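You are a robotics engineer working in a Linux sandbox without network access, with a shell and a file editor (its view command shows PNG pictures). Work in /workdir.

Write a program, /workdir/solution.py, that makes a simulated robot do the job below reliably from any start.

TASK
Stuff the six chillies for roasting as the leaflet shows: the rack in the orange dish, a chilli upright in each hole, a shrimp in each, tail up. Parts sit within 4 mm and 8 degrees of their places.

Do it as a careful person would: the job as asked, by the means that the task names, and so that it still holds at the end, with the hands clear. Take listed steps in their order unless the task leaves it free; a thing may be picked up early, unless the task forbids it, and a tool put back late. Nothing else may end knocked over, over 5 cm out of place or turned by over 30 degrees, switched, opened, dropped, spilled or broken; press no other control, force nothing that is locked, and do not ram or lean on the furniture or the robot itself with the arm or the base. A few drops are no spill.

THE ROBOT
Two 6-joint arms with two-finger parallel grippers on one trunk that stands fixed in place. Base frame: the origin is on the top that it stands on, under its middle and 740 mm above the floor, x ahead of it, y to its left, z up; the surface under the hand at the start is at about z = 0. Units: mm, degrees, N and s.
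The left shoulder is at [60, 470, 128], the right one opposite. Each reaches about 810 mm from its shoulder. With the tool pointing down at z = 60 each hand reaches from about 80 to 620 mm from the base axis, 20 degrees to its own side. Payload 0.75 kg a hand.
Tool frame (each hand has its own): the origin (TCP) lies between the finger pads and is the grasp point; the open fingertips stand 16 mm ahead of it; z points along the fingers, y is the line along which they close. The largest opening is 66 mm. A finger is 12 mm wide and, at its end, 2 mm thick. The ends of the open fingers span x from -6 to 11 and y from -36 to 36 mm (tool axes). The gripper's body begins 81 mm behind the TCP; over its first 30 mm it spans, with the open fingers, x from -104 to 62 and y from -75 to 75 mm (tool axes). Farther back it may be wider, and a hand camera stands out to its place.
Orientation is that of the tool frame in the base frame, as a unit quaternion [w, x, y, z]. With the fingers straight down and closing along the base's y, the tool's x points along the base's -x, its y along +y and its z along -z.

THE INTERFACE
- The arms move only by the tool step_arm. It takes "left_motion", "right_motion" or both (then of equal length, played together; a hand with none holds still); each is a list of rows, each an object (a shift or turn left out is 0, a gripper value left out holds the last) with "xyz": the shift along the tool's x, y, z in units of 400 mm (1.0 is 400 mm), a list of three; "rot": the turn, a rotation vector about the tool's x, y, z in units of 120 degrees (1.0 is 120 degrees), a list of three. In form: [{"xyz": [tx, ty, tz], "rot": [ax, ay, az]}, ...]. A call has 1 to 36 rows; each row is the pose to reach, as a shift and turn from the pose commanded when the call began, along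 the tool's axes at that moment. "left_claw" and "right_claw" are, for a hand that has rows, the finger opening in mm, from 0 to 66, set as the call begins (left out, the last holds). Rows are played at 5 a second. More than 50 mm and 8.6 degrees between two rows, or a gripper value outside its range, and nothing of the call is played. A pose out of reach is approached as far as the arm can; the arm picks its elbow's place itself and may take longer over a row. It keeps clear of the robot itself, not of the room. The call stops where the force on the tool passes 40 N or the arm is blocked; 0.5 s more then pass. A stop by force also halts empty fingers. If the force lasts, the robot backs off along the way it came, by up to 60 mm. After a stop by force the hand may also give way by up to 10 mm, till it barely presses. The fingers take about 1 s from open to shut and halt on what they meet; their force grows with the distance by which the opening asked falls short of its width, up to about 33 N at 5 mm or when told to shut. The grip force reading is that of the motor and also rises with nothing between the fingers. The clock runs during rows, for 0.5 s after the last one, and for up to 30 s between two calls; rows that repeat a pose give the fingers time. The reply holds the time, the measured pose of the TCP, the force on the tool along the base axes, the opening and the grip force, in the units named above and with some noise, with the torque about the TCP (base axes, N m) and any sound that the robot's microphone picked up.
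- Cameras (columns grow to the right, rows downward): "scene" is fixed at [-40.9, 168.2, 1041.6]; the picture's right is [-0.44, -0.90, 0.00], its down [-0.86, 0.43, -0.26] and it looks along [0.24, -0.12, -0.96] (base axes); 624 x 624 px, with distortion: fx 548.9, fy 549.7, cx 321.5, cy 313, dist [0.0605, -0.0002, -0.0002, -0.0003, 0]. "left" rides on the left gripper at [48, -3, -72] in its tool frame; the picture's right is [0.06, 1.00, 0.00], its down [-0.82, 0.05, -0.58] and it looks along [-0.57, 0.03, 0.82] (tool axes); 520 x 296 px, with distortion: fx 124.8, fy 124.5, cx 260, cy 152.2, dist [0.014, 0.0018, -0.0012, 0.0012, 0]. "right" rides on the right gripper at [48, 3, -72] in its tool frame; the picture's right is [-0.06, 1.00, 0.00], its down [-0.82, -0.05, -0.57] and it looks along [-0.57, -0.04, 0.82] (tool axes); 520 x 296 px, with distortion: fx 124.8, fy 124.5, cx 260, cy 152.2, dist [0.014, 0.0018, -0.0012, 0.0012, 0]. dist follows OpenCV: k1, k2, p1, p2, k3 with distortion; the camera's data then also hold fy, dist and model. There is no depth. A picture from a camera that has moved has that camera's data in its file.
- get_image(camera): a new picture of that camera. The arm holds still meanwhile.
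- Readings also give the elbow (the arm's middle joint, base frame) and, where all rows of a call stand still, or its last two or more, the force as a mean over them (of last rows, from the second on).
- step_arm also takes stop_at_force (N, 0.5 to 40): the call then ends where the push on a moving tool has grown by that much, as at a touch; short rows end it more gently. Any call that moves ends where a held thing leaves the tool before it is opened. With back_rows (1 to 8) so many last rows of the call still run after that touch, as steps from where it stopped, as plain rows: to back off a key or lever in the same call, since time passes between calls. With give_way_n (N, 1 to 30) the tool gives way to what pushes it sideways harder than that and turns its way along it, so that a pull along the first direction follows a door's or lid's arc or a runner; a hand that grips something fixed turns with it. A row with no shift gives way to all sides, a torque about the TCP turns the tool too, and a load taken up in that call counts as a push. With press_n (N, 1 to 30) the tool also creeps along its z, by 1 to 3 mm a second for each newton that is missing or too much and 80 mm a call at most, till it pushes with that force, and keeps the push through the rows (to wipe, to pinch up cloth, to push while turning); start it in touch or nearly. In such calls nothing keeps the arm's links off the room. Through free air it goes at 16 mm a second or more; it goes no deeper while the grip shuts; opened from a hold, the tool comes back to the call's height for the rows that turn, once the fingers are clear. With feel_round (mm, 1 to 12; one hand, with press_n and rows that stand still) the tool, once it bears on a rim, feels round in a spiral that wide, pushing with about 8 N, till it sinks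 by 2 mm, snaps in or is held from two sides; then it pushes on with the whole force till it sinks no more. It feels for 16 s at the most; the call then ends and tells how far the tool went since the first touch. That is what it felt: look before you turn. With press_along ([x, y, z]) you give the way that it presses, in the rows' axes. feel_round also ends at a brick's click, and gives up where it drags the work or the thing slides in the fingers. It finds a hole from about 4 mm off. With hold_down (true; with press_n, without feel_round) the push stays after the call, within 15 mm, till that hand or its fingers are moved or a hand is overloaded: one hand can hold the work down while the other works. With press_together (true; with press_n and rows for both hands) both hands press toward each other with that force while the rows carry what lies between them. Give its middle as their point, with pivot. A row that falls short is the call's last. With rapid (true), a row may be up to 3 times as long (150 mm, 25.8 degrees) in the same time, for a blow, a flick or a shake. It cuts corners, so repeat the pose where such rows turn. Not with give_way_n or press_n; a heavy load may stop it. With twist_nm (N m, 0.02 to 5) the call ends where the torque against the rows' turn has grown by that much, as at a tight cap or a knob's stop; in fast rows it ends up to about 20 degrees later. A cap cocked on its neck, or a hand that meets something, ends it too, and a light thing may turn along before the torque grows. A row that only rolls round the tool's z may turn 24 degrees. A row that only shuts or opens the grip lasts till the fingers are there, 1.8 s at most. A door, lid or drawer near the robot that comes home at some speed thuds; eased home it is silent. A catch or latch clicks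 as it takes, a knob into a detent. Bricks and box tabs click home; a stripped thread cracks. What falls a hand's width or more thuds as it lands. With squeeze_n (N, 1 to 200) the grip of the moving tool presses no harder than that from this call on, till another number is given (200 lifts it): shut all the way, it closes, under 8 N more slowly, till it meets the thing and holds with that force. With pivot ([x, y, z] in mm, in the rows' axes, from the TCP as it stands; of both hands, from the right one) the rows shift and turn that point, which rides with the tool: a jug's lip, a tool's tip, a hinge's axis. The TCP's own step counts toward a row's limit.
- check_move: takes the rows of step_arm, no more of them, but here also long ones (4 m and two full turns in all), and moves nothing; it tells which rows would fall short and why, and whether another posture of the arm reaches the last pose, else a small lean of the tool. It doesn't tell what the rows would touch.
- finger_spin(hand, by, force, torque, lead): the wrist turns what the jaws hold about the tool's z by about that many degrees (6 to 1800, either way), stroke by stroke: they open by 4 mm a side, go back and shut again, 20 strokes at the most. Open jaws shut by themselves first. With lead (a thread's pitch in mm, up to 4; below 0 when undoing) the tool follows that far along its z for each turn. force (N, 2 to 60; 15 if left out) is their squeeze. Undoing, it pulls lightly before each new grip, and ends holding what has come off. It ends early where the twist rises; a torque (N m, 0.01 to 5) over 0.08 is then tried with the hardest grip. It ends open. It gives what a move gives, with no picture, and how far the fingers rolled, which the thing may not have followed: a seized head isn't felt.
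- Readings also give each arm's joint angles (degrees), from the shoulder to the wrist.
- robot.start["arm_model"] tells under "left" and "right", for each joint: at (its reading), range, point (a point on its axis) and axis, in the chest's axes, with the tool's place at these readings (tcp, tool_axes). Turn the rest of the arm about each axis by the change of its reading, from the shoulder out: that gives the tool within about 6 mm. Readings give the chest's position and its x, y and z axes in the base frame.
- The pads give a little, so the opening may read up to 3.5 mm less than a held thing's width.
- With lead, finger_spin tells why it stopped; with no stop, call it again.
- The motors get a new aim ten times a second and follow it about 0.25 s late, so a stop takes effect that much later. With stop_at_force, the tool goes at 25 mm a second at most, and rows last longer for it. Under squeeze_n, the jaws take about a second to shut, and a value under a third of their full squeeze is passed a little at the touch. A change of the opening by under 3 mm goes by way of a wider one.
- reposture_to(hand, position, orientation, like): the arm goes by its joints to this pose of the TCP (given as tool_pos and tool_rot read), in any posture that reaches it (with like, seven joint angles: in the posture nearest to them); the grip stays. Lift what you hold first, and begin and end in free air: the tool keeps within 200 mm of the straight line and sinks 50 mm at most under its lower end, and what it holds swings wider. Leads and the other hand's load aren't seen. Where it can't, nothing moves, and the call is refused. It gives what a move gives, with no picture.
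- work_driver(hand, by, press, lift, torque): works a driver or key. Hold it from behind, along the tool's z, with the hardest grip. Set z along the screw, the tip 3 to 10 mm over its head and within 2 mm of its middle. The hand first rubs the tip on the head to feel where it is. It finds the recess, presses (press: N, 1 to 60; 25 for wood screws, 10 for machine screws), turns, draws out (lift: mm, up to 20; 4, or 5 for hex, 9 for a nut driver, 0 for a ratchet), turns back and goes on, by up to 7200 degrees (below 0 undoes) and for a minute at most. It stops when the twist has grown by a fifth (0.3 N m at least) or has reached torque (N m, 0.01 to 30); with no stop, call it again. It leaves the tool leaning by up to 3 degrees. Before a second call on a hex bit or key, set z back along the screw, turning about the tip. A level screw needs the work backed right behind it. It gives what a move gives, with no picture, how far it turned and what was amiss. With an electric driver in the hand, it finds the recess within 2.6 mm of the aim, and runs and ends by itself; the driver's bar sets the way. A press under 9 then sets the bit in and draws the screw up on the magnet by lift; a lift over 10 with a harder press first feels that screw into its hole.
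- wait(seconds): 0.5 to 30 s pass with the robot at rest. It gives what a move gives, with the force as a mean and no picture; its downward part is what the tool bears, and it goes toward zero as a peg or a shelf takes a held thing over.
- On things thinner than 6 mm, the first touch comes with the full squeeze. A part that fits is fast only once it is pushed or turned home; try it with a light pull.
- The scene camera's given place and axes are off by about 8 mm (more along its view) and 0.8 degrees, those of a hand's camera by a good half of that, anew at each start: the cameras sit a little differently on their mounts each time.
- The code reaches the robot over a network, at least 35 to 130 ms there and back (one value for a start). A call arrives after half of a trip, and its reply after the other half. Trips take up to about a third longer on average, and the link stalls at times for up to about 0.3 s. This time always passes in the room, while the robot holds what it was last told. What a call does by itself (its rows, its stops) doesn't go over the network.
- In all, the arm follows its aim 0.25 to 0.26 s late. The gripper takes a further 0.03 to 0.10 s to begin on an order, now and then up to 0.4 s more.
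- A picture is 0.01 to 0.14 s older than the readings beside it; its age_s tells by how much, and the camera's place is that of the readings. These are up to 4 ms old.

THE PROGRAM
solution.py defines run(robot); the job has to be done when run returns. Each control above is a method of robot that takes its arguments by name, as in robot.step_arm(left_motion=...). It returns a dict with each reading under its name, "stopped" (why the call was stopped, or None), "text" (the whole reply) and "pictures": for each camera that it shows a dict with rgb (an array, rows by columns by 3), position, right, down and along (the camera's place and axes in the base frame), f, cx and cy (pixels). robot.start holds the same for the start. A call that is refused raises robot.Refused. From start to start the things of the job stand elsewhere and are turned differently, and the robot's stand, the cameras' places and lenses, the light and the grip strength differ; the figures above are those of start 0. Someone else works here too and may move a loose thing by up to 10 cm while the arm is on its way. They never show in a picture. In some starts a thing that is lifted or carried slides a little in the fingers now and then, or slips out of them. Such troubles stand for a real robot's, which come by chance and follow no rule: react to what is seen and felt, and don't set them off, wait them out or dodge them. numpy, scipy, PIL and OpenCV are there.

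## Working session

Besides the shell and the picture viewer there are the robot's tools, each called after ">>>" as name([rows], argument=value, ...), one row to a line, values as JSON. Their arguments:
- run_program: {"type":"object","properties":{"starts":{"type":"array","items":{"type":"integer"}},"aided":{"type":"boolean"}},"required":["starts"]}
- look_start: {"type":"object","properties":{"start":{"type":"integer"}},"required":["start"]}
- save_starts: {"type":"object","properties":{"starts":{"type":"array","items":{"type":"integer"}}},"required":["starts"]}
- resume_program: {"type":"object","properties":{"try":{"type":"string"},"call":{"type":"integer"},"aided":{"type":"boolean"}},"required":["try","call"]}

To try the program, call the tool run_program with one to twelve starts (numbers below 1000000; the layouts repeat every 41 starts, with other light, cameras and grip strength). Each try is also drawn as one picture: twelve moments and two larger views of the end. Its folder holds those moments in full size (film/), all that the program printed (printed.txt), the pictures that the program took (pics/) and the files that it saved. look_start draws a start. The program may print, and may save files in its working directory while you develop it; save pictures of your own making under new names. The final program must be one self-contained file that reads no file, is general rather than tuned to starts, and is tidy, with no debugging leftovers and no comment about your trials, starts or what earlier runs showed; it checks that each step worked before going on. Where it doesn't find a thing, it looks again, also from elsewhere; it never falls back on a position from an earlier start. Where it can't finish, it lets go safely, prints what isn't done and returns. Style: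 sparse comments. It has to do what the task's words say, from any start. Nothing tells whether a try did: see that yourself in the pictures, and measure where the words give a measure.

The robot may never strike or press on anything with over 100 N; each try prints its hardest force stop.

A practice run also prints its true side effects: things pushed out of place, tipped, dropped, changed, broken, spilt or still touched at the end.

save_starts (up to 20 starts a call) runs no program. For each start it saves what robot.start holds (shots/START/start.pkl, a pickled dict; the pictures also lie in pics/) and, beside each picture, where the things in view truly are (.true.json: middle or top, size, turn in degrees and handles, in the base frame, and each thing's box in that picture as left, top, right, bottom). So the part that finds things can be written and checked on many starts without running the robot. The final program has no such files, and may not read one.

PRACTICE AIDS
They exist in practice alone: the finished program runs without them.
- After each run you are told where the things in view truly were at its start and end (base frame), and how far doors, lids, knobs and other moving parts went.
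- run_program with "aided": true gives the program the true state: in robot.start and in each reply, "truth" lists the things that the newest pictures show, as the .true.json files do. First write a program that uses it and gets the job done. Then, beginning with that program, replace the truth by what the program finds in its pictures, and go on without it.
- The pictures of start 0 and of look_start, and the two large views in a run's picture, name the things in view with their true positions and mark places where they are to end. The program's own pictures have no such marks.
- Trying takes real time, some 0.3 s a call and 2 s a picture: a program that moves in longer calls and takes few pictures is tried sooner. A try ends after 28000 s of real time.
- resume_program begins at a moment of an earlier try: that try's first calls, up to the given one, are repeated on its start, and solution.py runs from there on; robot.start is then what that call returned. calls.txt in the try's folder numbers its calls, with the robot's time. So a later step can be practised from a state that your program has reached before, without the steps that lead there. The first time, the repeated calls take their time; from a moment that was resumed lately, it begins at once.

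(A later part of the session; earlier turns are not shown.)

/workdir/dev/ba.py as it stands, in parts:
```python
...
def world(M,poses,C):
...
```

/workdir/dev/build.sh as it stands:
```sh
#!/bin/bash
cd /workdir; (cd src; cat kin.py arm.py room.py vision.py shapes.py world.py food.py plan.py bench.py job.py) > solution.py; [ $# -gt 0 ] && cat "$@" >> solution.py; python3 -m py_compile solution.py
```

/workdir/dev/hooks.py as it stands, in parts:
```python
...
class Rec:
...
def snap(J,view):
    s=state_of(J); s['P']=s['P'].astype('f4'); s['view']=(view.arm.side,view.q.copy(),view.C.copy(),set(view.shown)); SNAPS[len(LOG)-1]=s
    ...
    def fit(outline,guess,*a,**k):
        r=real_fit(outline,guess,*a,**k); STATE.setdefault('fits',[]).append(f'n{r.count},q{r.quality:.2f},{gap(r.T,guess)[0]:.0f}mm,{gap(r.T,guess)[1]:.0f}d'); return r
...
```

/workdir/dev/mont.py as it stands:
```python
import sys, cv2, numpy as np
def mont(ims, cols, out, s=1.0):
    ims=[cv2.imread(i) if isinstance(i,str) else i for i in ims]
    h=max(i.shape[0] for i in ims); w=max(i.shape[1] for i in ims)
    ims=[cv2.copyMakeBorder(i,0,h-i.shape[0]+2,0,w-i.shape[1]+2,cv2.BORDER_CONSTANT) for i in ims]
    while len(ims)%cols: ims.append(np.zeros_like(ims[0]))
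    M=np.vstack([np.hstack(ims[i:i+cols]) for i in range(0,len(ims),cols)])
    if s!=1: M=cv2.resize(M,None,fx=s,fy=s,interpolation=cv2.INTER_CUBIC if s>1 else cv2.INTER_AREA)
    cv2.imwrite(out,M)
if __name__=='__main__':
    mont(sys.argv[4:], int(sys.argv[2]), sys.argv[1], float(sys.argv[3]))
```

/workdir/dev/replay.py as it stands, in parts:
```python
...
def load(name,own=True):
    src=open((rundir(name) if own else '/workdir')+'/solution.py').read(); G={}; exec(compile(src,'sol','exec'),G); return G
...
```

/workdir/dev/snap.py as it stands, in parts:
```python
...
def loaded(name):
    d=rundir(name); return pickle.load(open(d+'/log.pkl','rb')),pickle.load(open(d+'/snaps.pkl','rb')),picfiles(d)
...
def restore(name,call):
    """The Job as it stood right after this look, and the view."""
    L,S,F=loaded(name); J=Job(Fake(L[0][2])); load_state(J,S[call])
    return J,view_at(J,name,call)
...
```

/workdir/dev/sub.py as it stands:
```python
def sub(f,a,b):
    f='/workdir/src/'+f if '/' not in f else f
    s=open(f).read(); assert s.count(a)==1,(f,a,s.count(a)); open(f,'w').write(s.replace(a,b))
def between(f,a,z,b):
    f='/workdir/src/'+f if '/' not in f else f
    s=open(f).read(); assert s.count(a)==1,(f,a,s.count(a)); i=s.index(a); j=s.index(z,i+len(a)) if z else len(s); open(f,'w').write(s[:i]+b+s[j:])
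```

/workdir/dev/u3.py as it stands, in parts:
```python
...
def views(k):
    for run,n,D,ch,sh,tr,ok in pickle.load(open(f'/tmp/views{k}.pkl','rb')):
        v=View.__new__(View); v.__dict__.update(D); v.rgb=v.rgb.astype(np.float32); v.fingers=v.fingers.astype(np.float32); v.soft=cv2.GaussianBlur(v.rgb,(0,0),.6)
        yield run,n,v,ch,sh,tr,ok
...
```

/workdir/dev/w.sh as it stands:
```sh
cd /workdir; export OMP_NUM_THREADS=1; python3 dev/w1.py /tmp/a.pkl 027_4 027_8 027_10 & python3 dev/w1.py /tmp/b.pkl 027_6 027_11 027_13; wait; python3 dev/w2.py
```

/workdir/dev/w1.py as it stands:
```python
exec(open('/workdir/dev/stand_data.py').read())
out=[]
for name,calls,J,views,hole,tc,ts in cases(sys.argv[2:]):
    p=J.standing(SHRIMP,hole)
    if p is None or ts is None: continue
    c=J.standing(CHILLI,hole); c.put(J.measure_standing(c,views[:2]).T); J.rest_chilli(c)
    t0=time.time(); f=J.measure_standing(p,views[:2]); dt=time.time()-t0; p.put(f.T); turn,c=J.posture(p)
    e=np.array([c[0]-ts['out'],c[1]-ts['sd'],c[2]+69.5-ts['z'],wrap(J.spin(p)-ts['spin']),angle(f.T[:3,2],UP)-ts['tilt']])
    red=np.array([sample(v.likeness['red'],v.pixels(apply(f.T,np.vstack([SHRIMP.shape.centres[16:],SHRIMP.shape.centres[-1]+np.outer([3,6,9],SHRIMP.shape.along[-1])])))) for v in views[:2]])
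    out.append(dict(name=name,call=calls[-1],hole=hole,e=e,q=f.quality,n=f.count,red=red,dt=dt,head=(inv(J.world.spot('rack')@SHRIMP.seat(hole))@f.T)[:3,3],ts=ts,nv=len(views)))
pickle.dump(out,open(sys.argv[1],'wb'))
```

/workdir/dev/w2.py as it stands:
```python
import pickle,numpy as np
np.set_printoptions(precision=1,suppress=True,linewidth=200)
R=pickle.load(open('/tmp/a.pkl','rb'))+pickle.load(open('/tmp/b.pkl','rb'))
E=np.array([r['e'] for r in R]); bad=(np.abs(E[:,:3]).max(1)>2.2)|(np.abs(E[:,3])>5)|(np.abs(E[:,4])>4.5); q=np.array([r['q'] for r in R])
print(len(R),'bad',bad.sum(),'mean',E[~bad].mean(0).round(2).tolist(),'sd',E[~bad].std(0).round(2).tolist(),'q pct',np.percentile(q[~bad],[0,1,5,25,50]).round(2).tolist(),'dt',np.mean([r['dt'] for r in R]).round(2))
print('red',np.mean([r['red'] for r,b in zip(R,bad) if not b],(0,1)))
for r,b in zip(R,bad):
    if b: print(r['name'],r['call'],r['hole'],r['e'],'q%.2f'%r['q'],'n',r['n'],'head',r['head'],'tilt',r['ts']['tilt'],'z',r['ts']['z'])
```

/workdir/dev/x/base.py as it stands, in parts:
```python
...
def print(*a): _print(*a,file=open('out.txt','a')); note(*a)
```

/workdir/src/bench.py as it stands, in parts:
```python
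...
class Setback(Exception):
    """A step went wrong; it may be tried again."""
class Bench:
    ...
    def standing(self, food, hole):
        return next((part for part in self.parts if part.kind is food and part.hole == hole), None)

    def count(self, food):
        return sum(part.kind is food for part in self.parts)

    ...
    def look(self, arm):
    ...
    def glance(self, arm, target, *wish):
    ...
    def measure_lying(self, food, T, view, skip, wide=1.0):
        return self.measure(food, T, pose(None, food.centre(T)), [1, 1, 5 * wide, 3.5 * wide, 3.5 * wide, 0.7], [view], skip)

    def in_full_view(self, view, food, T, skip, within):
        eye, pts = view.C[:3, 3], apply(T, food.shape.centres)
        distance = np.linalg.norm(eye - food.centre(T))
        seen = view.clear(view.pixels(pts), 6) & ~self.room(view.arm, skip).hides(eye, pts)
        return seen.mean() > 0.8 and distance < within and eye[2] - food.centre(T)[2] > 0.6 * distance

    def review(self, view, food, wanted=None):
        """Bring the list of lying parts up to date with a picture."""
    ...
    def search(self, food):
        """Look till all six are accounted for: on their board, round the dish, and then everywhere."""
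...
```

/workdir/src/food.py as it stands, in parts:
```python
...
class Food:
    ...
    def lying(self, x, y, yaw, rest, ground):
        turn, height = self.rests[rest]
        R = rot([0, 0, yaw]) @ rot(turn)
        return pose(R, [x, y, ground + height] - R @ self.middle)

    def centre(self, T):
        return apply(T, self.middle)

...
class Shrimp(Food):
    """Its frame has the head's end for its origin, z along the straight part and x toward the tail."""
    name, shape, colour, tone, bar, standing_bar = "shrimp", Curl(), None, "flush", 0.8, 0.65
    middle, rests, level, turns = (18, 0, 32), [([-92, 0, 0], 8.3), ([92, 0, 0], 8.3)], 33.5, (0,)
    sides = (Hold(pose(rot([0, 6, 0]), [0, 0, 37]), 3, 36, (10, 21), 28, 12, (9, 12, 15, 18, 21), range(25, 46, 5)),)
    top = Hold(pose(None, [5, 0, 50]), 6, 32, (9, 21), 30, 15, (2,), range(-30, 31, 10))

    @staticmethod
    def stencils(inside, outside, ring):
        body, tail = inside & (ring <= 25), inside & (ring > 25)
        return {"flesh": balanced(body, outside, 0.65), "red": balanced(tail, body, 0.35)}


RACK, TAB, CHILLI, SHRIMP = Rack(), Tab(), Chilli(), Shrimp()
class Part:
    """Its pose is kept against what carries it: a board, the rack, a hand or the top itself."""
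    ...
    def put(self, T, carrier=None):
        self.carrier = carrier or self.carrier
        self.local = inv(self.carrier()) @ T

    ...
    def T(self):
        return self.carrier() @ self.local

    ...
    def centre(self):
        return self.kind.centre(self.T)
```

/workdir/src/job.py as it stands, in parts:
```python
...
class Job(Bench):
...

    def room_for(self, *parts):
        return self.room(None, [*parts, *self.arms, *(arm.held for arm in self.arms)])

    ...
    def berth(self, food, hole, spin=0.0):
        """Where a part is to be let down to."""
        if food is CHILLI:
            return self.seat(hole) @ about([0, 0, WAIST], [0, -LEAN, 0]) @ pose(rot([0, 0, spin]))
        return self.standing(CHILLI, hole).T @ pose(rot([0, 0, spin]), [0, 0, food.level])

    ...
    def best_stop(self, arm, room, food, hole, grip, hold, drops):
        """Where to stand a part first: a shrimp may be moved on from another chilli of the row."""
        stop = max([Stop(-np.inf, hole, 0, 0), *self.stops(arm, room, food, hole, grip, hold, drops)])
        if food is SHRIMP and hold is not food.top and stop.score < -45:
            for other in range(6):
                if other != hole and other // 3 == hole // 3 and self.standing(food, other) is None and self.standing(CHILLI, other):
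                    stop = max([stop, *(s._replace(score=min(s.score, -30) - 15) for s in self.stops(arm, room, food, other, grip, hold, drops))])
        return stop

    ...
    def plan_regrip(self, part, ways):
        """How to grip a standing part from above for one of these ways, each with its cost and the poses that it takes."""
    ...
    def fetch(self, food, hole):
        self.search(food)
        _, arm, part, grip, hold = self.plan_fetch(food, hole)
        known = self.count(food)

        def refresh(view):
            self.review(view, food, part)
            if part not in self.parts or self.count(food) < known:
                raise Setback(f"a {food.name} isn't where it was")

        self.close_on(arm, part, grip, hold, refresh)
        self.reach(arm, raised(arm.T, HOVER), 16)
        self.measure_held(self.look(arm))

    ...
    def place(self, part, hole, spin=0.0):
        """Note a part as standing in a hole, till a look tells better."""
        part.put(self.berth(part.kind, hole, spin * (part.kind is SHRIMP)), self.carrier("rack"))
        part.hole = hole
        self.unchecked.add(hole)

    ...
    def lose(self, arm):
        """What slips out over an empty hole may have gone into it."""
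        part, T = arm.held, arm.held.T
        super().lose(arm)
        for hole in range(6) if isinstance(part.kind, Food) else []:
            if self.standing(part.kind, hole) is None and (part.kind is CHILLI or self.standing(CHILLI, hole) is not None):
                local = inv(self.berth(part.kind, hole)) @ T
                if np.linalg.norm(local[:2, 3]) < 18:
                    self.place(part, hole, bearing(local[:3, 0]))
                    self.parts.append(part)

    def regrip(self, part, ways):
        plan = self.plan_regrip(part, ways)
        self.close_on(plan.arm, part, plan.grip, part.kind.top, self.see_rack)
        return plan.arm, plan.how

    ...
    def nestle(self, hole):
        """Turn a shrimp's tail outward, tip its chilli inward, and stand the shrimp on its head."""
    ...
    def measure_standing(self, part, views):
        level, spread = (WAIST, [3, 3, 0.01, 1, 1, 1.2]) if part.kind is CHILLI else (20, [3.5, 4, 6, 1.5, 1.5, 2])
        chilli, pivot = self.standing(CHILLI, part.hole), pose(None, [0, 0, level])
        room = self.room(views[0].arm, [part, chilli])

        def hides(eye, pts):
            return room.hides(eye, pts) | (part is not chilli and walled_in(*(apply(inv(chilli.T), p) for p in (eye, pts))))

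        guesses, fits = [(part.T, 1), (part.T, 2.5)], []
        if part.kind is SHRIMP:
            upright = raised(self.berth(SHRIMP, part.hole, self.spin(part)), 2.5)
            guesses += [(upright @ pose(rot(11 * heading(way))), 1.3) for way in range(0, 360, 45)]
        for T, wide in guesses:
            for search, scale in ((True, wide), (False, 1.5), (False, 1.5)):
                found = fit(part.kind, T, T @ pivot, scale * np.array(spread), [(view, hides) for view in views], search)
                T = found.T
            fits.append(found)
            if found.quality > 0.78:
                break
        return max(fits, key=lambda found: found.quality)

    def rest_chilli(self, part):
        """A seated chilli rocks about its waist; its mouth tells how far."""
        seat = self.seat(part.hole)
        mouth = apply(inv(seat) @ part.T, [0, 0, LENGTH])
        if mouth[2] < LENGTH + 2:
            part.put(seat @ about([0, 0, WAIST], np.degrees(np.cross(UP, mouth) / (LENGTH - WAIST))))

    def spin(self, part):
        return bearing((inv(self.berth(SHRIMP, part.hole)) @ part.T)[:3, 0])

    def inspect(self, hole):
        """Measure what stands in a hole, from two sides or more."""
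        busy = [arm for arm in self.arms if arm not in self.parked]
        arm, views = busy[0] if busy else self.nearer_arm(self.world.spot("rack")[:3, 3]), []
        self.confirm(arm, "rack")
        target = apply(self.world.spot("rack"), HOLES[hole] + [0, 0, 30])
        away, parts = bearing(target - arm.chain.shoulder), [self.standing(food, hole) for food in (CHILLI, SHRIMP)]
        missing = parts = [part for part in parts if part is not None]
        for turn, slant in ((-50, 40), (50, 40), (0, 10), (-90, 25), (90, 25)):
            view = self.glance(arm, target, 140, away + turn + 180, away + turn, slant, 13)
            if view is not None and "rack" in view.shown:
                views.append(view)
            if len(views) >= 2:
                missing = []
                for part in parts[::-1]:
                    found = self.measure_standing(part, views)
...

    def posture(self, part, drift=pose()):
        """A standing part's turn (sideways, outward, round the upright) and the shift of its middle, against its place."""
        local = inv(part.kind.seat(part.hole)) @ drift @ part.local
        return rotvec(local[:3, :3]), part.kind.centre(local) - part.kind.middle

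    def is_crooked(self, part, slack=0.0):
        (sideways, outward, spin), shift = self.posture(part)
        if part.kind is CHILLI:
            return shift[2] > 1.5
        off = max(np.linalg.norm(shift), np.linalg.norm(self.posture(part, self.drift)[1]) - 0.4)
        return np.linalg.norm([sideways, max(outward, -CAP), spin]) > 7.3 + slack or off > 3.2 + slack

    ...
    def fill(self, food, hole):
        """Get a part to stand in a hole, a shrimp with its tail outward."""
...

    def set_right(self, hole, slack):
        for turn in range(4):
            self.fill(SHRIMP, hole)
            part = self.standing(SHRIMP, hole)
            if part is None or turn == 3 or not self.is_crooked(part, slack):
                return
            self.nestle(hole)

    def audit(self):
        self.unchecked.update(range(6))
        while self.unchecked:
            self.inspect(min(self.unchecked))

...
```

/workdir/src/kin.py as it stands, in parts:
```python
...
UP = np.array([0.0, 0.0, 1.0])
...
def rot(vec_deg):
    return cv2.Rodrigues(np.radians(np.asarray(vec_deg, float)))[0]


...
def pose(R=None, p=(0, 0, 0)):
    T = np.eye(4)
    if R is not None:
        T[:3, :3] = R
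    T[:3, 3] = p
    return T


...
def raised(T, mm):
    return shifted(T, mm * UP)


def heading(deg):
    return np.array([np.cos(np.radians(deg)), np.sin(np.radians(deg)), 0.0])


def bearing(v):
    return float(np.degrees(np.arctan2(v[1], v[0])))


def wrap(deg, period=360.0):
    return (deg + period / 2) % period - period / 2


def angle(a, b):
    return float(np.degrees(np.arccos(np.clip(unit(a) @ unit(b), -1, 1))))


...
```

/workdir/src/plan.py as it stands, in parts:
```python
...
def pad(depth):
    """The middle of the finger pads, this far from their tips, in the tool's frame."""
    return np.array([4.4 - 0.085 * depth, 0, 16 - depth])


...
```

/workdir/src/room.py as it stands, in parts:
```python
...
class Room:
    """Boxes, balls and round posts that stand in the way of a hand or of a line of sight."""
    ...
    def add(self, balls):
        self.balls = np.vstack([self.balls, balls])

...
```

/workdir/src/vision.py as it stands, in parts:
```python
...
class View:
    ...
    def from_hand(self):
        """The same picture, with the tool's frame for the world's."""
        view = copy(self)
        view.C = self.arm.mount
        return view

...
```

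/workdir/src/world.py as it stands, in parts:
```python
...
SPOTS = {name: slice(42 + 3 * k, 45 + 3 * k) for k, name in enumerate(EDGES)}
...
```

```bash
cd /workdir; sed -i 's/nv=len(views))/nv=len(views),base=angle(*[v.C[:3,3]-p.centre for v in views[:2]]),sl=[angle(v.C[:3,3]-p.centre,UP) for v in views[:2]],dist=[np.linalg.norm(v.C[:3,3]-p.centre) for v in views[:2]])/' dev/w1.py; bash dev/w.sh >/dev/null; python3 - <<'E'
import pickle,numpy as np
np.set_printoptions(precision=2,suppress=True,linewidth=200)
R=pickle.load(open('/tmp/a.pkl','rb'))+pickle.load(open('/tmp/b.pkl','rb'))
E=np.array([r['e'] for r in R]); b=np.array([r['base'] for r in R]); q=np.array([r['q'] for r in R])
for lo,hi in ((0,20),(20,30),(30,40),(40,50),(50,60),(60,120)):
    k=(b>=lo)&(b<hi); print('base',lo,hi,k.sum(),np.sqrt((E[k]**2).mean(0)) if k.any() else '')
for lo,hi in ((0,.72),(.72,.76),(.76,.8),(.8,.85),(.85,1.1)):
    k=(q>=lo)&(q<hi); print('q',lo,hi,k.sum(),np.sqrt((E[k]**2).mean(0)))
for n in sorted({r['name'] for r in R}):
    for h in range(6):
        k=np.array([r['name']==n and r['hole']==h for r in R]); 
        if k.any(): print(n,h,k.sum(),E[k].mean(0)[:3],E[k].std(0)[:3],b[k].mean().round(),np.mean([r['sl'] for r,x in zip(R,k) if x],0).round())
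E
```

```text
base 0 20 4 [0.66 0.47 0.86 1.06 1.26]
base 20 30 23 [0.6  0.68 0.82 1.28 1.02]
base 30 40 15 [0.79 0.72 0.62 0.85 1.63]
base 40 50 118 [0.76 0.73 0.62 1.24 1.32]
base 50 60 427 [0.54 0.68 0.6  0.96 1.1 ]
base 60 120 0 
q 0 0.72 36 [0.66 1.17 0.94 1.39 1.95]
q 0.72 0.76 55 [0.64 0.72 0.64 1.13 1.31]
q 0.76 0.8 111 [0.67 0.72 0.54 1.13 1.21]
q 0.8 0.85 140 [0.63 0.69 0.61 1.15 1.34]
q 0.85 1.1 245 [0.54 0.57 0.6  0.81 0.78]
027_10 0 23 [ 0.02 -0.14 -0.69] [0.39 0.39 0.36] 50.0 [33. 41.]
027_10 1 16 [ 0.35 -0.02 -0.36] [0.54 0.5  0.35] 48.0 [35. 36.]
027_10 2 17 [ 0.25  0.09 -0.47] [0.72 0.46 0.32] 45.0 [37. 42.]
027_10 3 20 [-0.24 -0.18  0.24] [0.86 1.2  0.44] 46.0 [39. 29.]
027_10 4 15 [ 0.35 -0.19  0.24] [0.46 0.55 0.34] 40.0 [36. 32.]
027_10 5 15 [ 0.1  -0.12  0.16] [0.54 0.58 0.5 ] 37.0 [31. 32.]
027_11 0 15 [-0.07 -0.04 -0.55] [0.63 0.58 0.4 ] 52.0 [34. 41.]
027_11 1 19 [-0.02 -0.27 -0.45] [0.55 0.48 0.31] 50.0 [35. 41.]
027_11 2 14 [ 0.41 -0.13 -0.61] [0.63 0.53 0.43] 51.0 [38. 34.]
027_11 3 16 [0.12 0.59 0.16] [0.53 0.82 0.58] 52.0 [39. 28.]
027_11 4 15 [0.03 0.38 0.18] [0.54 0.57 0.31] 51.0 [37. 27.]
027_11 5 16 [-0.12  0.15  0.2 ] [0.99 0.98 0.3 ] 48.0 [35. 26.]
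027_13 0 14 [ 0.11  0.18 -0.35] [0.46 0.58 0.4 ] 52.0 [35. 41.]
027_13 1 15 [ 0.01  0.12 -0.26] [0.53 0.58 0.46] 52.0 [35. 42.]
027_13 2 16 [-0.    0.02 -0.52] [0.68 0.56 0.37] 52.0 [38. 39.]
027_13 3 16 [0.27 0.81 0.53] [0.6  0.85 1.19] 47.0 [35. 29.]
027_13 4 13 [0.2  0.59 0.07] [0.47 0.49 0.7 ] 53.0 [41. 40.]
027_13 5 17 [-0.39 -0.06  0.25] [0.64 0.5  0.62] 33.0 [34. 19.]
027_4 0 15 [ 0.05 -0.22 -0.39] [0.54 0.6  0.41] 51.0 [36. 41.]
027_4 1 15 [-0.07 -0.3  -0.1 ] [0.38 0.59 0.26] 48.0 [35. 37.]
027_4 2 18 [ 0.3  -0.04 -0.38] [0.47 0.63 0.36] 51.0 [35. 41.]
027_4 3 14 [ 0.17 -0.16  0.02] [0.47 0.4  0.39] 53.0 [37. 28.]
027_4 4 15 [0.22 0.25 0.03] [0.43 0.47 0.59] 53.0 [38. 28.]
027_4 5 15 [ 0.3  -0.12  0.49] [0.51 0.79 0.39] 52.0 [38. 27.]
027_6 0 18 [ 0.19 -0.27 -0.41] [0.45 0.56 0.35] 51.0 [36. 42.]
027_6 1 16 [ 0.18 -0.06 -0.19] [0.44 0.28 0.36] 52.0 [36. 42.]
027_6 2 23 [ 0.29 -0.01 -0.37] [0.42 0.43 0.38] 52.0 [35. 42.]
027_6 3 14 [0.19 0.3  0.4 ] [0.38 0.49 0.47] 54.0 [39. 28.]
027_6 4 14 [-0.01 -0.2   0.14] [0.34 0.74 0.37] 54.0 [39. 29.]
027_6 5 13 [-0.16 -0.36  0.25] [0.49 0.45 0.31] 52.0 [38. 28.]
027_8 0 20 [-0.6  -0.11 -0.35] [0.66 0.5  0.41] 51.0 [36. 38.]
027_8 1 4 [-0.1  -0.41 -0.62] [0.4  1.01 0.57] 50.0 [38. 36.]
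027_8 2 20 [ 0.09 -0.15 -0.83] [0.69 0.61 0.5 ] 47.0 [38. 37.]
027_8 3 18 [-0.16  0.38 -0.27] [0.54 0.71 0.41] 50.0 [36. 29.]
027_8 4 27 [0.02 0.72 0.23] [0.48 0.58 0.54] 52.0 [31. 35.]
027_8 5 16 [-0.26  0.36 -0.56] [0.52 0.58 0.77] 49.0 [34. 35.]
```

```bash
cd /workdir; cat > /tmp/ed.py <<'E'
exec(open('/workdir/dev/sub.py').read())
between('job.py','''        missing = parts = [part for''','''    def posture(''','''        parts, margins = [part for part in parts if part is not None], []
        for turn, slant in ((-50, 40), (50, 40), (0, 10), (-90, 25), (90, 25)):
            view = self.glance(arm, target, 140, away + turn + 180, away + turn, slant, 13)
            if view is not None and "rack" in view.shown:
                views.append(view)
                if len(views) > 2 or len(views) == 2 and angle(*(view.C[:3, 3] - target for view in views)) > 25:
                    margins = [self.update_standing(part, views) for part in parts]
                    if min(margins, default=1) > (0.11 if len(views) == 2 else 0):
                        break
        if parts and not margins:
            self.doubted.add("rack")
            raise Setback("the rack isn't seen")
        self.unchecked.discard(hole)
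        if parts and margins[-1] <= 0:
            self.parts.remove(parts[-1])
            raise Setback(f"the {parts[-1].kind.name} doesn't stand in its place")

    def recall(self, food):
        """A part that lies nowhere may stand in the rack after all."""
        for hole in range(6):
            if self.count(food) < 6 and self.is_open(food, hole):
                self.parts.append(Part(food, pose, pose()))
                self.place(self.parts[-1], hole)
                with suppress(Setback):
                    self.inspect(hole)

''')
sub('job.py','''    def rest_chilli(self''','''    def update_standing(self, part, views):
        """Take a standing part's pose from these pictures if they bear it out; gives by what margin they do."""
        found = self.measure_standing(part, views)
        if found.quality > part.kind.standing_bar:
            part.put(found.T)
            if part.kind is CHILLI:
                self.rest_chilli(part)
        return found.quality - part.kind.standing_bar

    def rest_chilli(self''')
sub('job.py','''            upright = raised(self.berth(SHRIMP, part.hole, self.spin(part)), 2.5)
            guesses += [(upright @ pose(rot(11 * heading(way))), 1.3) for way in range(0, 360, 45)]
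''','''            upright = raised(self.berth(SHRIMP, part.hole, self.spin(part)), 1.5)
            guesses += [(upright @ pose(rot(11 * heading(way))), 1.3) for way in range(0, 360, 45)]
            guesses += [(upright @ pose(rot([0, 0, spin]) @ rot([0, 7, 0])), 2) for spin in range(30, 360, 30)]
''')
sub('job.py','''            if found.quality > 0.78:
                break
''','''            if max(found.quality for found in fits) > (0.78 if len(fits) < 10 else 0.7):
                break
''')
sub('job.py','''            if self.standing(part.kind, hole) is None and (part.kind is CHILLI or self.standing(CHILLI, hole) is not None):
''','''            if self.is_open(part.kind, hole):
''')
sub('job.py','''    def room_for(self''','''    def is_open(self, food, hole):
        return self.standing(food, hole) is None and (food is CHILLI or self.standing(CHILLI, hole) is not None)

    def room_for(self''')
sub('job.py','other // 3 == hole // 3 and self.standing(food, other) is None and self.standing(CHILLI, other):','other // 3 == hole // 3 and self.is_open(food, other):')
sub('job.py','''        self.search(food)
        _, arm, part''','''        self.search(food)
        if not self.lying(food):
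            self.recall(food)
            raise Setback(f"no {food.name} is left to fetch")
        _, arm, part''')
E
python3 /tmp/ed.py; dev/build.sh dev/hooks.py; awk '$1>=1478 && $1<=1530' runs/027_start11/trace.txt | grep -v "SETBACK in \(fill\|set_right\|nestle\|regrip\)" | cut -c1-170 | sed 's/  */ /g' | sed -n 14,62p
cat > dev/y7.py <<'E'
import sys,os
exec(open('/workdir/dev/snap.py').read())
new='Curl' in globals(); H=[];Ly=[]
for name in ('027_4','027_8','027_10','027_6','027_11','027_13'):
    L,S,F=loaded(name)
    for k in sorted(S):
        if k>600: break
        s=S[k]; side=s['view'][0]
        if not any(p[0]=='shrimp' and (p[1] is None) for p in s['parts']): continue
        J,v=restore(name,k); ts=[t for t in s['truth'] if t['name'][0]=='w']
        if not ts: continue
        for p in J.parts:
            if p.kind is not SHRIMP or p.hole is not None: continue
            if v.arm.held is p:
                sights,pivot=[(v.from_hand(),Room().hides)],pose(None,pad(p.hold.depth))
                f=fit(p.kind,p.local,pivot,[2,3,2,1.2,.6,1.2],sights,filled=False) if new else fit(p.kind.outline,p.local,pivot,[2,3,2,1.2,.6,1.2],sights); T=v.arm.T@f.T; A=H
            elif p in J.lying(SHRIMP) and J.in_full_view(v,SHRIMP,p.T,[p],300):
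                f=J.measure_lying(SHRIMP,p.T,v,[p]); T=f.T; A=Ly
            else: continue
            c=SHRIMP.centre(T); t=min(ts,key=lambda t:np.linalg.norm(c-t['centre'])); r=[t for t in s['truth'] if t['name']=='shrimp board']
            off=np.r_[J.world.x[SPOTS['shrimp board']][:2]-r[0]['centre'][:2],0] if r else np.full(3,np.nan)
            A.append([f.quality,*(c-t['centre']-off),angle(T[:3,2],UP)-t['tilt'],wrap(bearing(T[:3,0])-t['yaw'])])
for n,A in (('held',H),('lying',Ly)):
    A=np.array(A); print(n,len(A),'q',np.percentile(A[:,0],[0,2,10,50]).round(2).tolist(),'med',np.nanmedian(A[:,1:],0).round(2).tolist(),'mad',(1.48*np.nanmedian(np.abs(A[:,1:]-np.nanmedian(A[:,1:],0)),0)).round(2).tolist())
E
export OMP_NUM_THREADS=1; cat dev/lib2.py | head -12; python3 dev/y7.py
```

```text
1492 2623s look left [218. 26.8 144. ] ra[-0.9 1.1 -0. ] sh[1.2 0.6 0.5] 0.0s
1493 2628s travel left [ 82. 14. 92. -26. 61. 70.] 0.1s
1494 2628s look left [208.1 23.6 145.1] ra[-0.9 1. -0.1] sh[1.2 0.6 0.5] 0.0s
1494 2628s fits n73,q0.84,2mm,2d n72,q0.86,1mm,1d n71,q0.86,0mm,0d n62,q0.87,1mm,1d n62,q0.85,1mm,0d n62,q0.83,1mm,0d
1494 2628s #insp 4 R-2,1,1 C t6 z40 | S t6 spin-1 out-2.0 sd0.4 z72 || C[-0.7 -6.8] S[-0.8 -6.8 -0.2] c[-1.6 1.3 2.5] r0.0 h[2. 0.8 0.4] aim [-0.1 -0.3]
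1494 2628s stands chilli [215.1 19.4 39.9] err [-0.9 0.4 -0.1] tilt 6.8/6 yaw 177/-57.0 posture [-0.7 -6.8 0. ] [-0.9 0.2 -0.1]
1494 2628s stands shrimp [198.7 19.2 72. ] err [-1.3 0.2 -0. ] tilt 6.8/6 yaw 177/176.0 posture [-0.8 -6.8 -0.2] [-1.6 1.3 2.5]
1494 2628s crooked 4 shrimp False [-0.8 -6.8 -0.2] [-1.6 1.3 2.5]
1494 2628s fill chilli 5
1494 2628s set_right 5 0.24
1494 2628s fill shrimp 5
1494 2628s crooked 5 shrimp True [ 2. -7.3 0.3] [-2.7 -1.6 3.4]
1494 2628s nestle 5
1494 2628s regrip <shrimp 5 [196.9 -35. 72.9]> _
1494 2628s plan_regrip Plan(-3,left,<shrimp 5 [196.9 -35. 72.9]>) 1.4s
1494 2628s close_on left <shrimp 5 [196.9 -35. 72.9]> @[ 8.9 -0. 60. ] _ _
1495 2635s travel left [ 71. 37. 51. 8. 91. -113.] 0.1s
1496 2635s look left [209.3 -34.8 147.2] ra[-0.8 0.9 -0.1] sh[1.2 0.6 0.5] 0.0s
1497 2637s grip 32 -> 32.1
1498 2638s reach [209.6 -34.6 119.5] miss [0.5 0.2 0.4] F [ 1. -4.1 0.5] o 32.1
1501 2642s reach [209.6 -34.6 99.5] miss [-0.2 -0.3 -0. ] F [-2.3 3.7 -0.6] o 32.1
1502 2645s grip 0 15 -> 0.4
1503 2647s grip 32 -> 32.4
1503 2647s SETBACK in close_on the fingers missed the shrimp
1503 2647s recover
1503 2647s withdraw left 35
1504 2648s set_right 5 0.24
1504 2648s fill shrimp 5
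1504 2648s crooked 5 shrimp True [ 2. -7.3 0.3] [-2.7 -1.6 3.4]
1504 2648s nestle 5
1504 2648s regrip <shrimp 5 [197. -35. 72.9]> _
1504 2648s plan_regrip Plan(-3,left,<shrimp 5 [197. -35. 72.9]>) 1.5s
1504 2648s close_on left <shrimp 5 [197. -35. 72.9]> @[ 8.9 -0. 60. ] _ _
1505 2652s grip 66 -> 66.1
1506 2653s travel left [ 71. 37. 51. 8. 91. -112.] 0.0s
1507 2653s look left [211.1 -34.6 146.6] ra[ 0.2 -0.1 0.9] sh[1.2 0.6 0.5] 0.0s
1508 2654s grip 32 -> 32.1
1509 2656s reach [209.6 -34.6 119.5] miss [1.2 0.2 1.4] F [ 2.1 -4.1 0.4] o 32.1
1513 2660s reach [209.6 -34.6 99.5] miss [ 0.5 -0.3 1.6] F [ 0.5 -1.9 -0.2] o 32.1
1514 2664s grip 0 15 -> 0.2
1515 2665s grip 32 -> 32.1
1515 2665s SETBACK in close_on the fingers missed the shrimp
1515 2665s recover
1515 2665s withdraw left 35
1516 2667s set_right 5 0.24
1516 2667s fill shrimp 5
1516 2667s crooked 5 shrimp True [ 2. -7.3 0.3] [-2.7 -1.6 3.4]
1516 2667s nestle 5
1516 2667s regrip <shrimp 5 [197. -34.9 72.9]> _
import pickle, sys, glob, json, os, time
sys.path.insert(0,'/workdir/dev')
from mont import mont
for f in os.environ.get('PARTS','kin arm room vision world').split(): exec(open(f'/workdir/src/{f}.py').read())
np.set_printoptions(precision=2, suppress=True, linewidth=200)
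TN={'dish':'roasting dish','rack':'chilli rack','chilli board':'chilli board','shrimp board':'shrimp board'}
def bgr(a): return np.ascontiguousarray(np.clip(a,0,255).astype(np.uint8)[...,::-1])
def tpose(t): return flat_pose(t['centre'][0],t['centre'][1],t['yaw'])
def named(tr,n): return [t for t in tr if t['name']==n]
class Fake:
    def __init__(s,start): s.start=start
def events(run):
held 95 q [0.23, 0.28, 0.64, 0.8] med [0.25, 0.22, 0.42, 0.11, 0.25] mad [1.87, 1.05, 0.68, 1.0, 1.26]
lying 99 q [0.75, 0.76, 0.8, 0.86] med [0.04, 0.37, 0.22, 0.03, 0.11] mad [0.84, 0.66, 0.21, 0.14, 0.45]
```

```bash
cd /workdir; sed -i "s#open(f'/workdir/src/{f}.py')#open(os.environ.get('SRC','/workdir/src')+f'/{f}.py')#" dev/lib2.py; export OMP_NUM_THREADS=1; SRC=/tmp/src_bak_1520 python3 dev/y7.py; grep -h "#insp 5" runs/027_start11/trace.txt | awk '$1>1400 && $1<1620' | cut -c1-120; python3 - <<'E'
import pickle
L=pickle.load(open('/workdir/runs/027_start11/log.pkl','rb'))
for k in (1440,1460,1480,1494,1496,1501,1502,1503):
    print(k,[(t['centre'],t['tilt'],t['yaw']) for t in L[k][2].get('truth') or [] if t['name'][0]=='w' and t['centre'][0]<215 and t['centre'][1]<-10 and t['centre'][1]>-60])
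E
```

```text
held 95 q [0.45, 0.45, 0.62, 0.81] med [0.29, 0.15, 0.38, -0.08, 0.29] mad [1.94, 0.88, 0.72, 1.04, 1.31]
lying 99 q [0.85, 0.86, 0.89, 0.94] med [-0.03, 0.24, 0.31, -0.05, -0.29] mad [0.79, 0.6, 0.2, 0.14, 0.49]
1605  2834s  #insp 5 R-2,1,1  C t6 z40 | S t18 spin0 out6.1 sd-1.1 z64 || C[-0.5  5.3] S[-0.2 15.8  0.8] c[ 6.3 -1.2 -5.
1440 [([188.0, -34.0, 66.0], 12, 176.0)]
1460 [([188.0, -34.0, 66.0], 12, 177.0)]
1480 [([188.0, -34.0, 66.0], 12, 177.0)]
1494 [([188.0, -34.0, 66.0], 13, 177.0)]
1496 [([188.0, -34.0, 66.0], 13, 177.0)]
1501 [([188.0, -34.0, 66.0], 13, 177.0)]
1502 [([187.0, -35.0, 64.0], 18, 177.0)]
1503 [([187.0, -35.0, 64.0], 18, 178.0)]
```

```bash
cd /workdir; cat > /tmp/ed.py <<'E'
exec(open('/workdir/dev/sub.py').read())
sub('food.py','"flush", 0.8, 0.65','"flush", 0.7, 0.63')
sub('job.py','''        plan = self.plan_regrip(part, ways)
''','''        plan = self.plan_regrip(part, ways)
        self.unchecked.update({part.hole} - {None})
''')
between('job.py','''    def set_right(''','''    def audit(''','''    def set_right(self, hole, slack):
        """Stand a crooked shrimp anew, after a fresh look."""
        for turn in range(5):
            self.fill(SHRIMP, hole)
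            part = self.standing(SHRIMP, hole)
            if part is None or turn == 4 or not self.is_crooked(part, slack):
                return
            self.nestle(hole) if turn else self.unchecked.add(hole)

''')
E
python3 /tmp/ed.py; cat > dev/y8.py <<'E'
exec(open('/workdir/dev/snap.py').read())
good=[];bad=[];seen=0
for name in sys.argv[1:]:
    L,S,F=loaded(name)
    for k in sorted(S)[8:150:2]:
        J,v=restore(name,k); ts=[t for t in S[k]['truth'] if t['name'][0]=='w']
        if v.arm.held is not None or not J.charted: continue
        seen+=sum(J.in_full_view(v,SHRIMP,p.T,[p],330) for p in J.lying(SHRIMP))
        J.parts=[p for p in J.parts if p not in J.lying(SHRIMP)]
        if J.count(SHRIMP)==6: continue
        J.count=lambda food:0
        J.review(v,SHRIMP)
        for p in J.lying(SHRIMP):
            q=J.measure_lying(SHRIMP,p.T,v,[p]).quality
            ok=any(np.linalg.norm(p.centre-t['centre'])<14 and abs(wrap(bearing(p.T[:3,0])-t['yaw']))<10 for t in ts)
            (good if ok else bad).append((name,k,round(q,2),p.centre.round().tolist()))
print('seen',seen,'good',len(good),'bad',bad)
E
export OMP_NUM_THREADS=1; (SRC=/tmp/src_bak_1520 python3 dev/y8.py 027_4 027_8 027_10 027_6 027_11 027_13 | sed 's/^/old /') & python3 dev/y8.py 027_4 027_8 027_10 027_6 027_11 027_13; wait; dev/build.sh dev/hooks.py
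```

```text
seen 41 good 67 bad [('027_13', 40, np.float64(0.79), [211.0, 116.0, 9.0])]
old seen 41 good 67 bad [('027_4', 64, np.float64(0.86), [290.0, -55.0, 12.0]), ('027_4', 315, np.float64(0.8), [371.0, 15.0, 8.0])]
```

>>> run_program(starts=[4,10,13], aided=true)

```text
start 4: the program ran to its end; ended at 1769 s after 1100 calls; force stops 0; side effects: prawn is still touched; picture: runs/029_start4/film.png
truly, at the start (base frame, mm): roasting dish middle [262.0, 23.0, 13.0], turned -102.0 degrees; chilli rack middle [429.0, 18.0, 35.0], turned -88.0 degrees; hollow chilli middle [207.0, 366.0, 21.0], turned -129.0 degrees; whole shrimp middle [253.0, -266.0, 16.0], turned -163.0 degrees; hollow chilli middle [243.0, 255.0, 21.0], turned -143.0 degrees; whole shrimp middle [271.0, -380.0, 16.0], turned -177.0 degrees; hollow chilli middle [277.0, 388.0, 21.0], turned -146.0 degrees; whole shrimp middle [327.0, -255.0, 16.0], turned 180.0 degrees; hollow chilli middle [313.0, 278.0, 21.0], turned -132.0 degrees; whole shrimp middle [344.0, -369.0, 16.0], turned -166.0 degrees; hollow chilli middle [347.0, 411.0, 21.0], turned -130.0 degrees; whole shrimp middle [400.0, -244.0, 16.0], turned -164.0 degrees; hollow chilli middle [383.0, 301.0, 21.0], turned -141.0 degrees; whole shrimp middle [417.0, -358.0, 16.0], turned -175.0 degrees; shrimp board middle [335.0, -312.0, 4.0], turned -81.0 degrees; chilli board middle [295.0, 333.0, 4.0], turned -72.0 degrees
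truly, at the end (base frame, mm): roasting dish middle [262.0, 23.0, 13.0], turned -102.0 degrees; chilli rack middle [256.0, 26.0, 39.0], turned -102.0 degrees; hollow chilli middle [286.0, 19.0, 40.0], turned -30.0 degrees; whole shrimp middle [308.0, 16.0, 68.0], turned -12.0 degrees; hollow chilli middle [239.0, 88.0, 40.0], turned -30.0 degrees; whole shrimp middle [320.0, 70.0, 67.0], turned -12.0 degrees; hollow chilli middle [272.0, -36.0, 40.0], turned -30.0 degrees; whole shrimp middle [216.0, 92.0, 64.0], turned 168.0 degrees; hollow chilli middle [215.0, -24.0, 40.0], turned -67.0 degrees; whole shrimp middle [287.0, -40.0, 74.0], turned -13.0 degrees; hollow chilli middle [227.0, 32.0, 40.0], turned 14.0 degrees; whole shrimp middle [193.0, -16.0, 64.0], turned 165.0 degrees; hollow chilli middle [298.0, 75.0, 40.0], turned 42.0 degrees; shrimp board middle [337.0, -311.0, 4.0], turned -81.0 degrees; chilli leaflet middle [606.0, 62.0, 133.0], turned -91.0 degrees; chilli board middle [295.0, 333.0, 4.0], turned -72.0 degrees
Setback: the left arm doesn't reach.
e_of(J); return f(J,*a)
                                          ~^^^^^^
  File "solution.py", line 2122, in nestle
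    self.reach(arm, raised(T, 3) @ grip, 3, 0.6, head)
    ~~~~~~~~~~^^^^^^^^^^^^^^^^^^^^^^^^^^^^^^^^^^^^^^^^
  File "solution.py", line 2377, in g
    try: r=f(self,*a,**k)
           ~^^^^^^^^^^^^^
  File "solution.py", line 1428, in reach
    self.check(arm, arm.settle(T, within, point))
                    ~~~~~~~~~~^^^^^^^^^^^^^^^^^^
  File "solution.py", line 332, in settle
    if not self.follow([self.q + np.linalg.solve(J.T @ J + 0.05 * np.eye(6), J.T @ miss())]):
           ~~~~~~~~~~~^^^^^^^^^^^^^^^^^^^^^^^^^^^^^^^^^^^^^^^^^^^^^^^^^^^^^^^^^^^^^^^^^^^^^^
  File "solution.py", line 295, in follow
    if not self.play(poses[i:i + 36], **options):
           ~~~~~~~~~^^^^^^^^^^^^^^^^^^^^^^^^^^^^
  File "solution.py", line 274, in play
    self.take(self.robot.step_arm(**{self.side + "_motion": rows}, **options))
              ~~~~~~~~~~~~~~~~~~~^^^^^^^^^^^^^^^^^^^^^^^^^^^^^^^^^^^^^^^^^^^^
  File "solution.py", line 2350, in f
    if len(LOG)>LIMIT: raise RuntimeError('call limit')
                       ^^^^^^^^^^^^^^^^^^^^^^^^^^^^^^^^
RuntimeError: call limit

calls 1101 t 1768.8

start 10: the program ran to its end; ended at 1737 s after 1100 calls; force stops 0; side effects: prawn is still touched; picture: runs/029_start10/film.png
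truly, at the start (base frame, mm): roasting dish middle [178.0, -76.0, 13.0], turned -98.0 degrees; chilli rack middle [390.0, -95.0, 35.0], turned -94.0 degrees; hollow chilli middle [156.0, 263.0, 21.0], turned -134.0 degrees; whole shrimp middle [212.0, -384.0, 16.0], turned -150.0 degrees; hollow chilli middle [183.0, 150.0, 21.0], turned -148.0 degrees; whole shrimp middle [256.0, -491.0, 16.0], turned -164.0 degrees; hollow chilli middle [227.0, 280.0, 21.0], turned -151.0 degrees; whole shrimp middle [281.0, -356.0, 16.0], turned -167.0 degrees; hollow chilli middle [255.0, 167.0, 21.0], turned -137.0 degrees; whole shrimp middle [324.0, -464.0, 16.0], turned -153.0 degrees; hollow chilli middle [299.0, 298.0, 21.0], turned -135.0 degrees; whole shrimp middle [349.0, -328.0, 16.0], turned -151.0 degrees; hollow chilli middle [327.0, 185.0, 21.0], turned -146.0 degrees; whole shrimp middle [393.0, -436.0, 16.0], turned -162.0 degrees; shrimp board middle [303.0, -410.0, 4.0], turned -68.0 degrees; chilli board middle [241.0, 224.0, 4.0], turned -76.0 degrees
truly, at the end (base frame, mm): roasting dish middle [183.0, -78.0, 13.0], turned -98.0 degrees; chilli rack middle [185.0, -77.0, 39.0], turned -101.0 degrees; hollow chilli middle [155.0, -71.0, 40.0], turned -71.0 degrees; whole shrimp middle [237.0, -90.0, 65.0], turned -12.0 degrees; hollow chilli middle [165.0, -16.0, 40.0], turned -137.0 degrees; whole shrimp middle [249.0, -30.0, 65.0], turned -10.0 degrees; hollow chilli middle [203.0, -139.0, 40.0], turned -136.0 degrees; whole shrimp middle [144.0, -11.0, 67.0], turned 168.0 degrees; hollow chilli middle [214.0, -83.0, 40.0], turned -137.0 degrees; whole shrimp middle [228.0, -144.0, 66.0], turned -10.0 degrees; hollow chilli middle [144.0, -128.0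, 40.0], turned -99.0 degrees; whole shrimp middle [135.0, -65.0, 67.0], turned 172.0 degrees; hollow chilli middle [224.0, -27.0, 40.0], turned 151.0 degrees; whole shrimp middle [124.0, -121.0, 66.0], turned 171.0 degrees; shrimp board middle [302.0, -410.0, 4.0], turned -68.0 degrees; chilli board middle [241.0, 224.0, 4.0], turned -76.0 degrees
ht
    self.nestle(hole) if turn else self.unchecked.add(hole)
    ~~~~~~~~~~~^^^^^^
  File "solution.py", line 2377, in g
    try: r=f(self,*a,**k)
           ~^^^^^^^^^^^^^
  File "solution.py", line 2459, in g
    MARKS[len(LOG)-1]=state_of(J); return f(J,*a)
                                          ~^^^^^^
  File "solution.py", line 2114, in nestle
    self.reach(arm, poses[0] @ grip, 6, 1.5, head)
    ~~~~~~~~~~^^^^^^^^^^^^^^^^^^^^^^^^^^^^^^^^^^^^
  File "solution.py", line 2377, in g
    try: r=f(self,*a,**k)
           ~^^^^^^^^^^^^^
  File "solution.py", line 1426, in reach
    self.check(arm, arm.follow(path, **options))
                    ~~~~~~~~~~^^^^^^^^^^^^^^^^^
  File "solution.py", line 295, in follow
    if not self.play(poses[i:i + 36], **options):
           ~~~~~~~~~^^^^^^^^^^^^^^^^^^^^^^^^^^^^
  File "solution.py", line 274, in play
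    self.take(self.robot.step_arm(**{self.side + "_motion": rows}, **options))
              ~~~~~~~~~~~~~~~~~~~^^^^^^^^^^^^^^^^^^^^^^^^^^^^^^^^^^^^^^^^^^^^
  File "solution.py", line 2350, in f
    if len(LOG)>LIMIT: raise RuntimeError('call limit')
                       ^^^^^^^^^^^^^^^^^^^^^^^^^^^^^^^^
RuntimeError: call limit

calls 1101 t 1736.8

start 13: the program ran to its end; ended at 1740 s after 1100 calls; force stops 0; side effects: prawn is still touched; picture: runs/029_start13/film.png
truly, at the start (base frame, mm): roasting dish middle [188.0, 21.0, 13.0], turned -99.0 degrees; chilli rack middle [359.0, -24.0, 35.0], turned -97.0 degrees; hollow chilli middle [225.0, 369.0, 21.0], turned -128.0 degrees; whole shrimp middle [247.0, -234.0, 16.0], turned 172.0 degrees; hollow chilli middle [264.0, 260.0, 21.0], turned -142.0 degrees; whole shrimp middle [215.0, -345.0, 16.0], turned 158.0 degrees; hollow chilli middle [295.0, 394.0, 21.0], turned -145.0 degrees; whole shrimp middle [318.0, -254.0, 16.0], turned 155.0 degrees; hollow chilli middle [334.0, 284.0, 21.0], turned -131.0 degrees; whole shrimp middle [286.0, -366.0, 16.0], turned 169.0 degrees; hollow chilli middle [364.0, 419.0, 21.0], turned -129.0 degrees; whole shrimp middle [389.0, -275.0, 16.0], turned 171.0 degrees; hollow chilli middle [404.0, 309.0, 21.0], turned -140.0 degrees; whole shrimp middle [357.0, -386.0, 16.0], turned 160.0 degrees; chilli board middle [314.0, 339.0, 4.0], turned -70.0 degrees; chilli leaflet middle [613.0, 128.0, 133.0], turned -89.0 degrees
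truly, at the end (base frame, mm): roasting dish middle [182.0, 20.0, 13.0], turned -102.0 degrees; chilli rack middle [176.0, 22.0, 39.0], turned -101.0 degrees; hollow chilli middle [206.0, 16.0, 40.0], turned -65.0 degrees; whole shrimp middle [213.0, -42.0, 75.0], turned -10.0 degrees; hollow chilli middle [195.0, -40.0, 40.0], turned -65.0 degrees; whole shrimp middle [112.0, -25.0, 64.0], turned 169.0 degrees; hollow chilli middle [218.0, 72.0, 40.0], turned 150.0 degrees; whole shrimp middle [123.0, 30.0, 64.0], turned 168.0 degrees; hollow chilli middle [147.0, 28.0, 40.0], turned -66.0 degrees; whole shrimp middle [229.0, 13.0, 67.0], turned -11.0 degrees; hollow chilli middle [158.0, 83.0, 40.0], turned -30.0 degrees; whole shrimp middle [135.0, 90.0, 65.0], turned 168.0 degrees; hollow chilli middle [136.0, -28.0, 40.0], turned -137.0 degrees; whole shrimp middle [240.0, 69.0, 67.0], turned -12.0 degrees; shrimp board middle [299.0, -309.0, 4.0], turned -106.0 degrees; chilli board middle [314.0, 339.0, 4.0], turned -70.0 degrees
elf.nestle(hole) if turn else self.unchecked.add(hole)
    ~~~~~~~~~~~^^^^^^
  File "solution.py", line 2377, in g
    try: r=f(self,*a,**k)
           ~^^^^^^^^^^^^^
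  File "solution.py", line 2459, in g
    MARKS[len(LOG)-1]=state_of(J); return f(J,*a)
                                          ~^^^^^^
  File "solution.py", line 2122, in nestle
    self.reach(arm, raised(T, 3) @ grip, 3, 0.6, head)
    ~~~~~~~~~~^^^^^^^^^^^^^^^^^^^^^^^^^^^^^^^^^^^^^^^^
  File "solution.py", line 2377, in g
    try: r=f(self,*a,**k)
           ~^^^^^^^^^^^^^
  File "solution.py", line 1426, in reach
    self.check(arm, arm.follow(path, **options))
                    ~~~~~~~~~~^^^^^^^^^^^^^^^^^
  File "solution.py", line 295, in follow
    if not self.play(poses[i:i + 36], **options):
           ~~~~~~~~~^^^^^^^^^^^^^^^^^^^^^^^^^^^^
  File "solution.py", line 274, in play
    self.take(self.robot.step_arm(**{self.side + "_motion": rows}, **options))
              ~~~~~~~~~~~~~~~~~~~^^^^^^^^^^^^^^^^^^^^^^^^^^^^^^^^^^^^^^^^^^^^
  File "solution.py", line 2350, in f
    if len(LOG)>LIMIT: raise RuntimeError('call limit')
                       ^^^^^^^^^^^^^^^^^^^^^^^^^^^^^^^^
RuntimeError: call limit

calls 1101 t 1739.8
```

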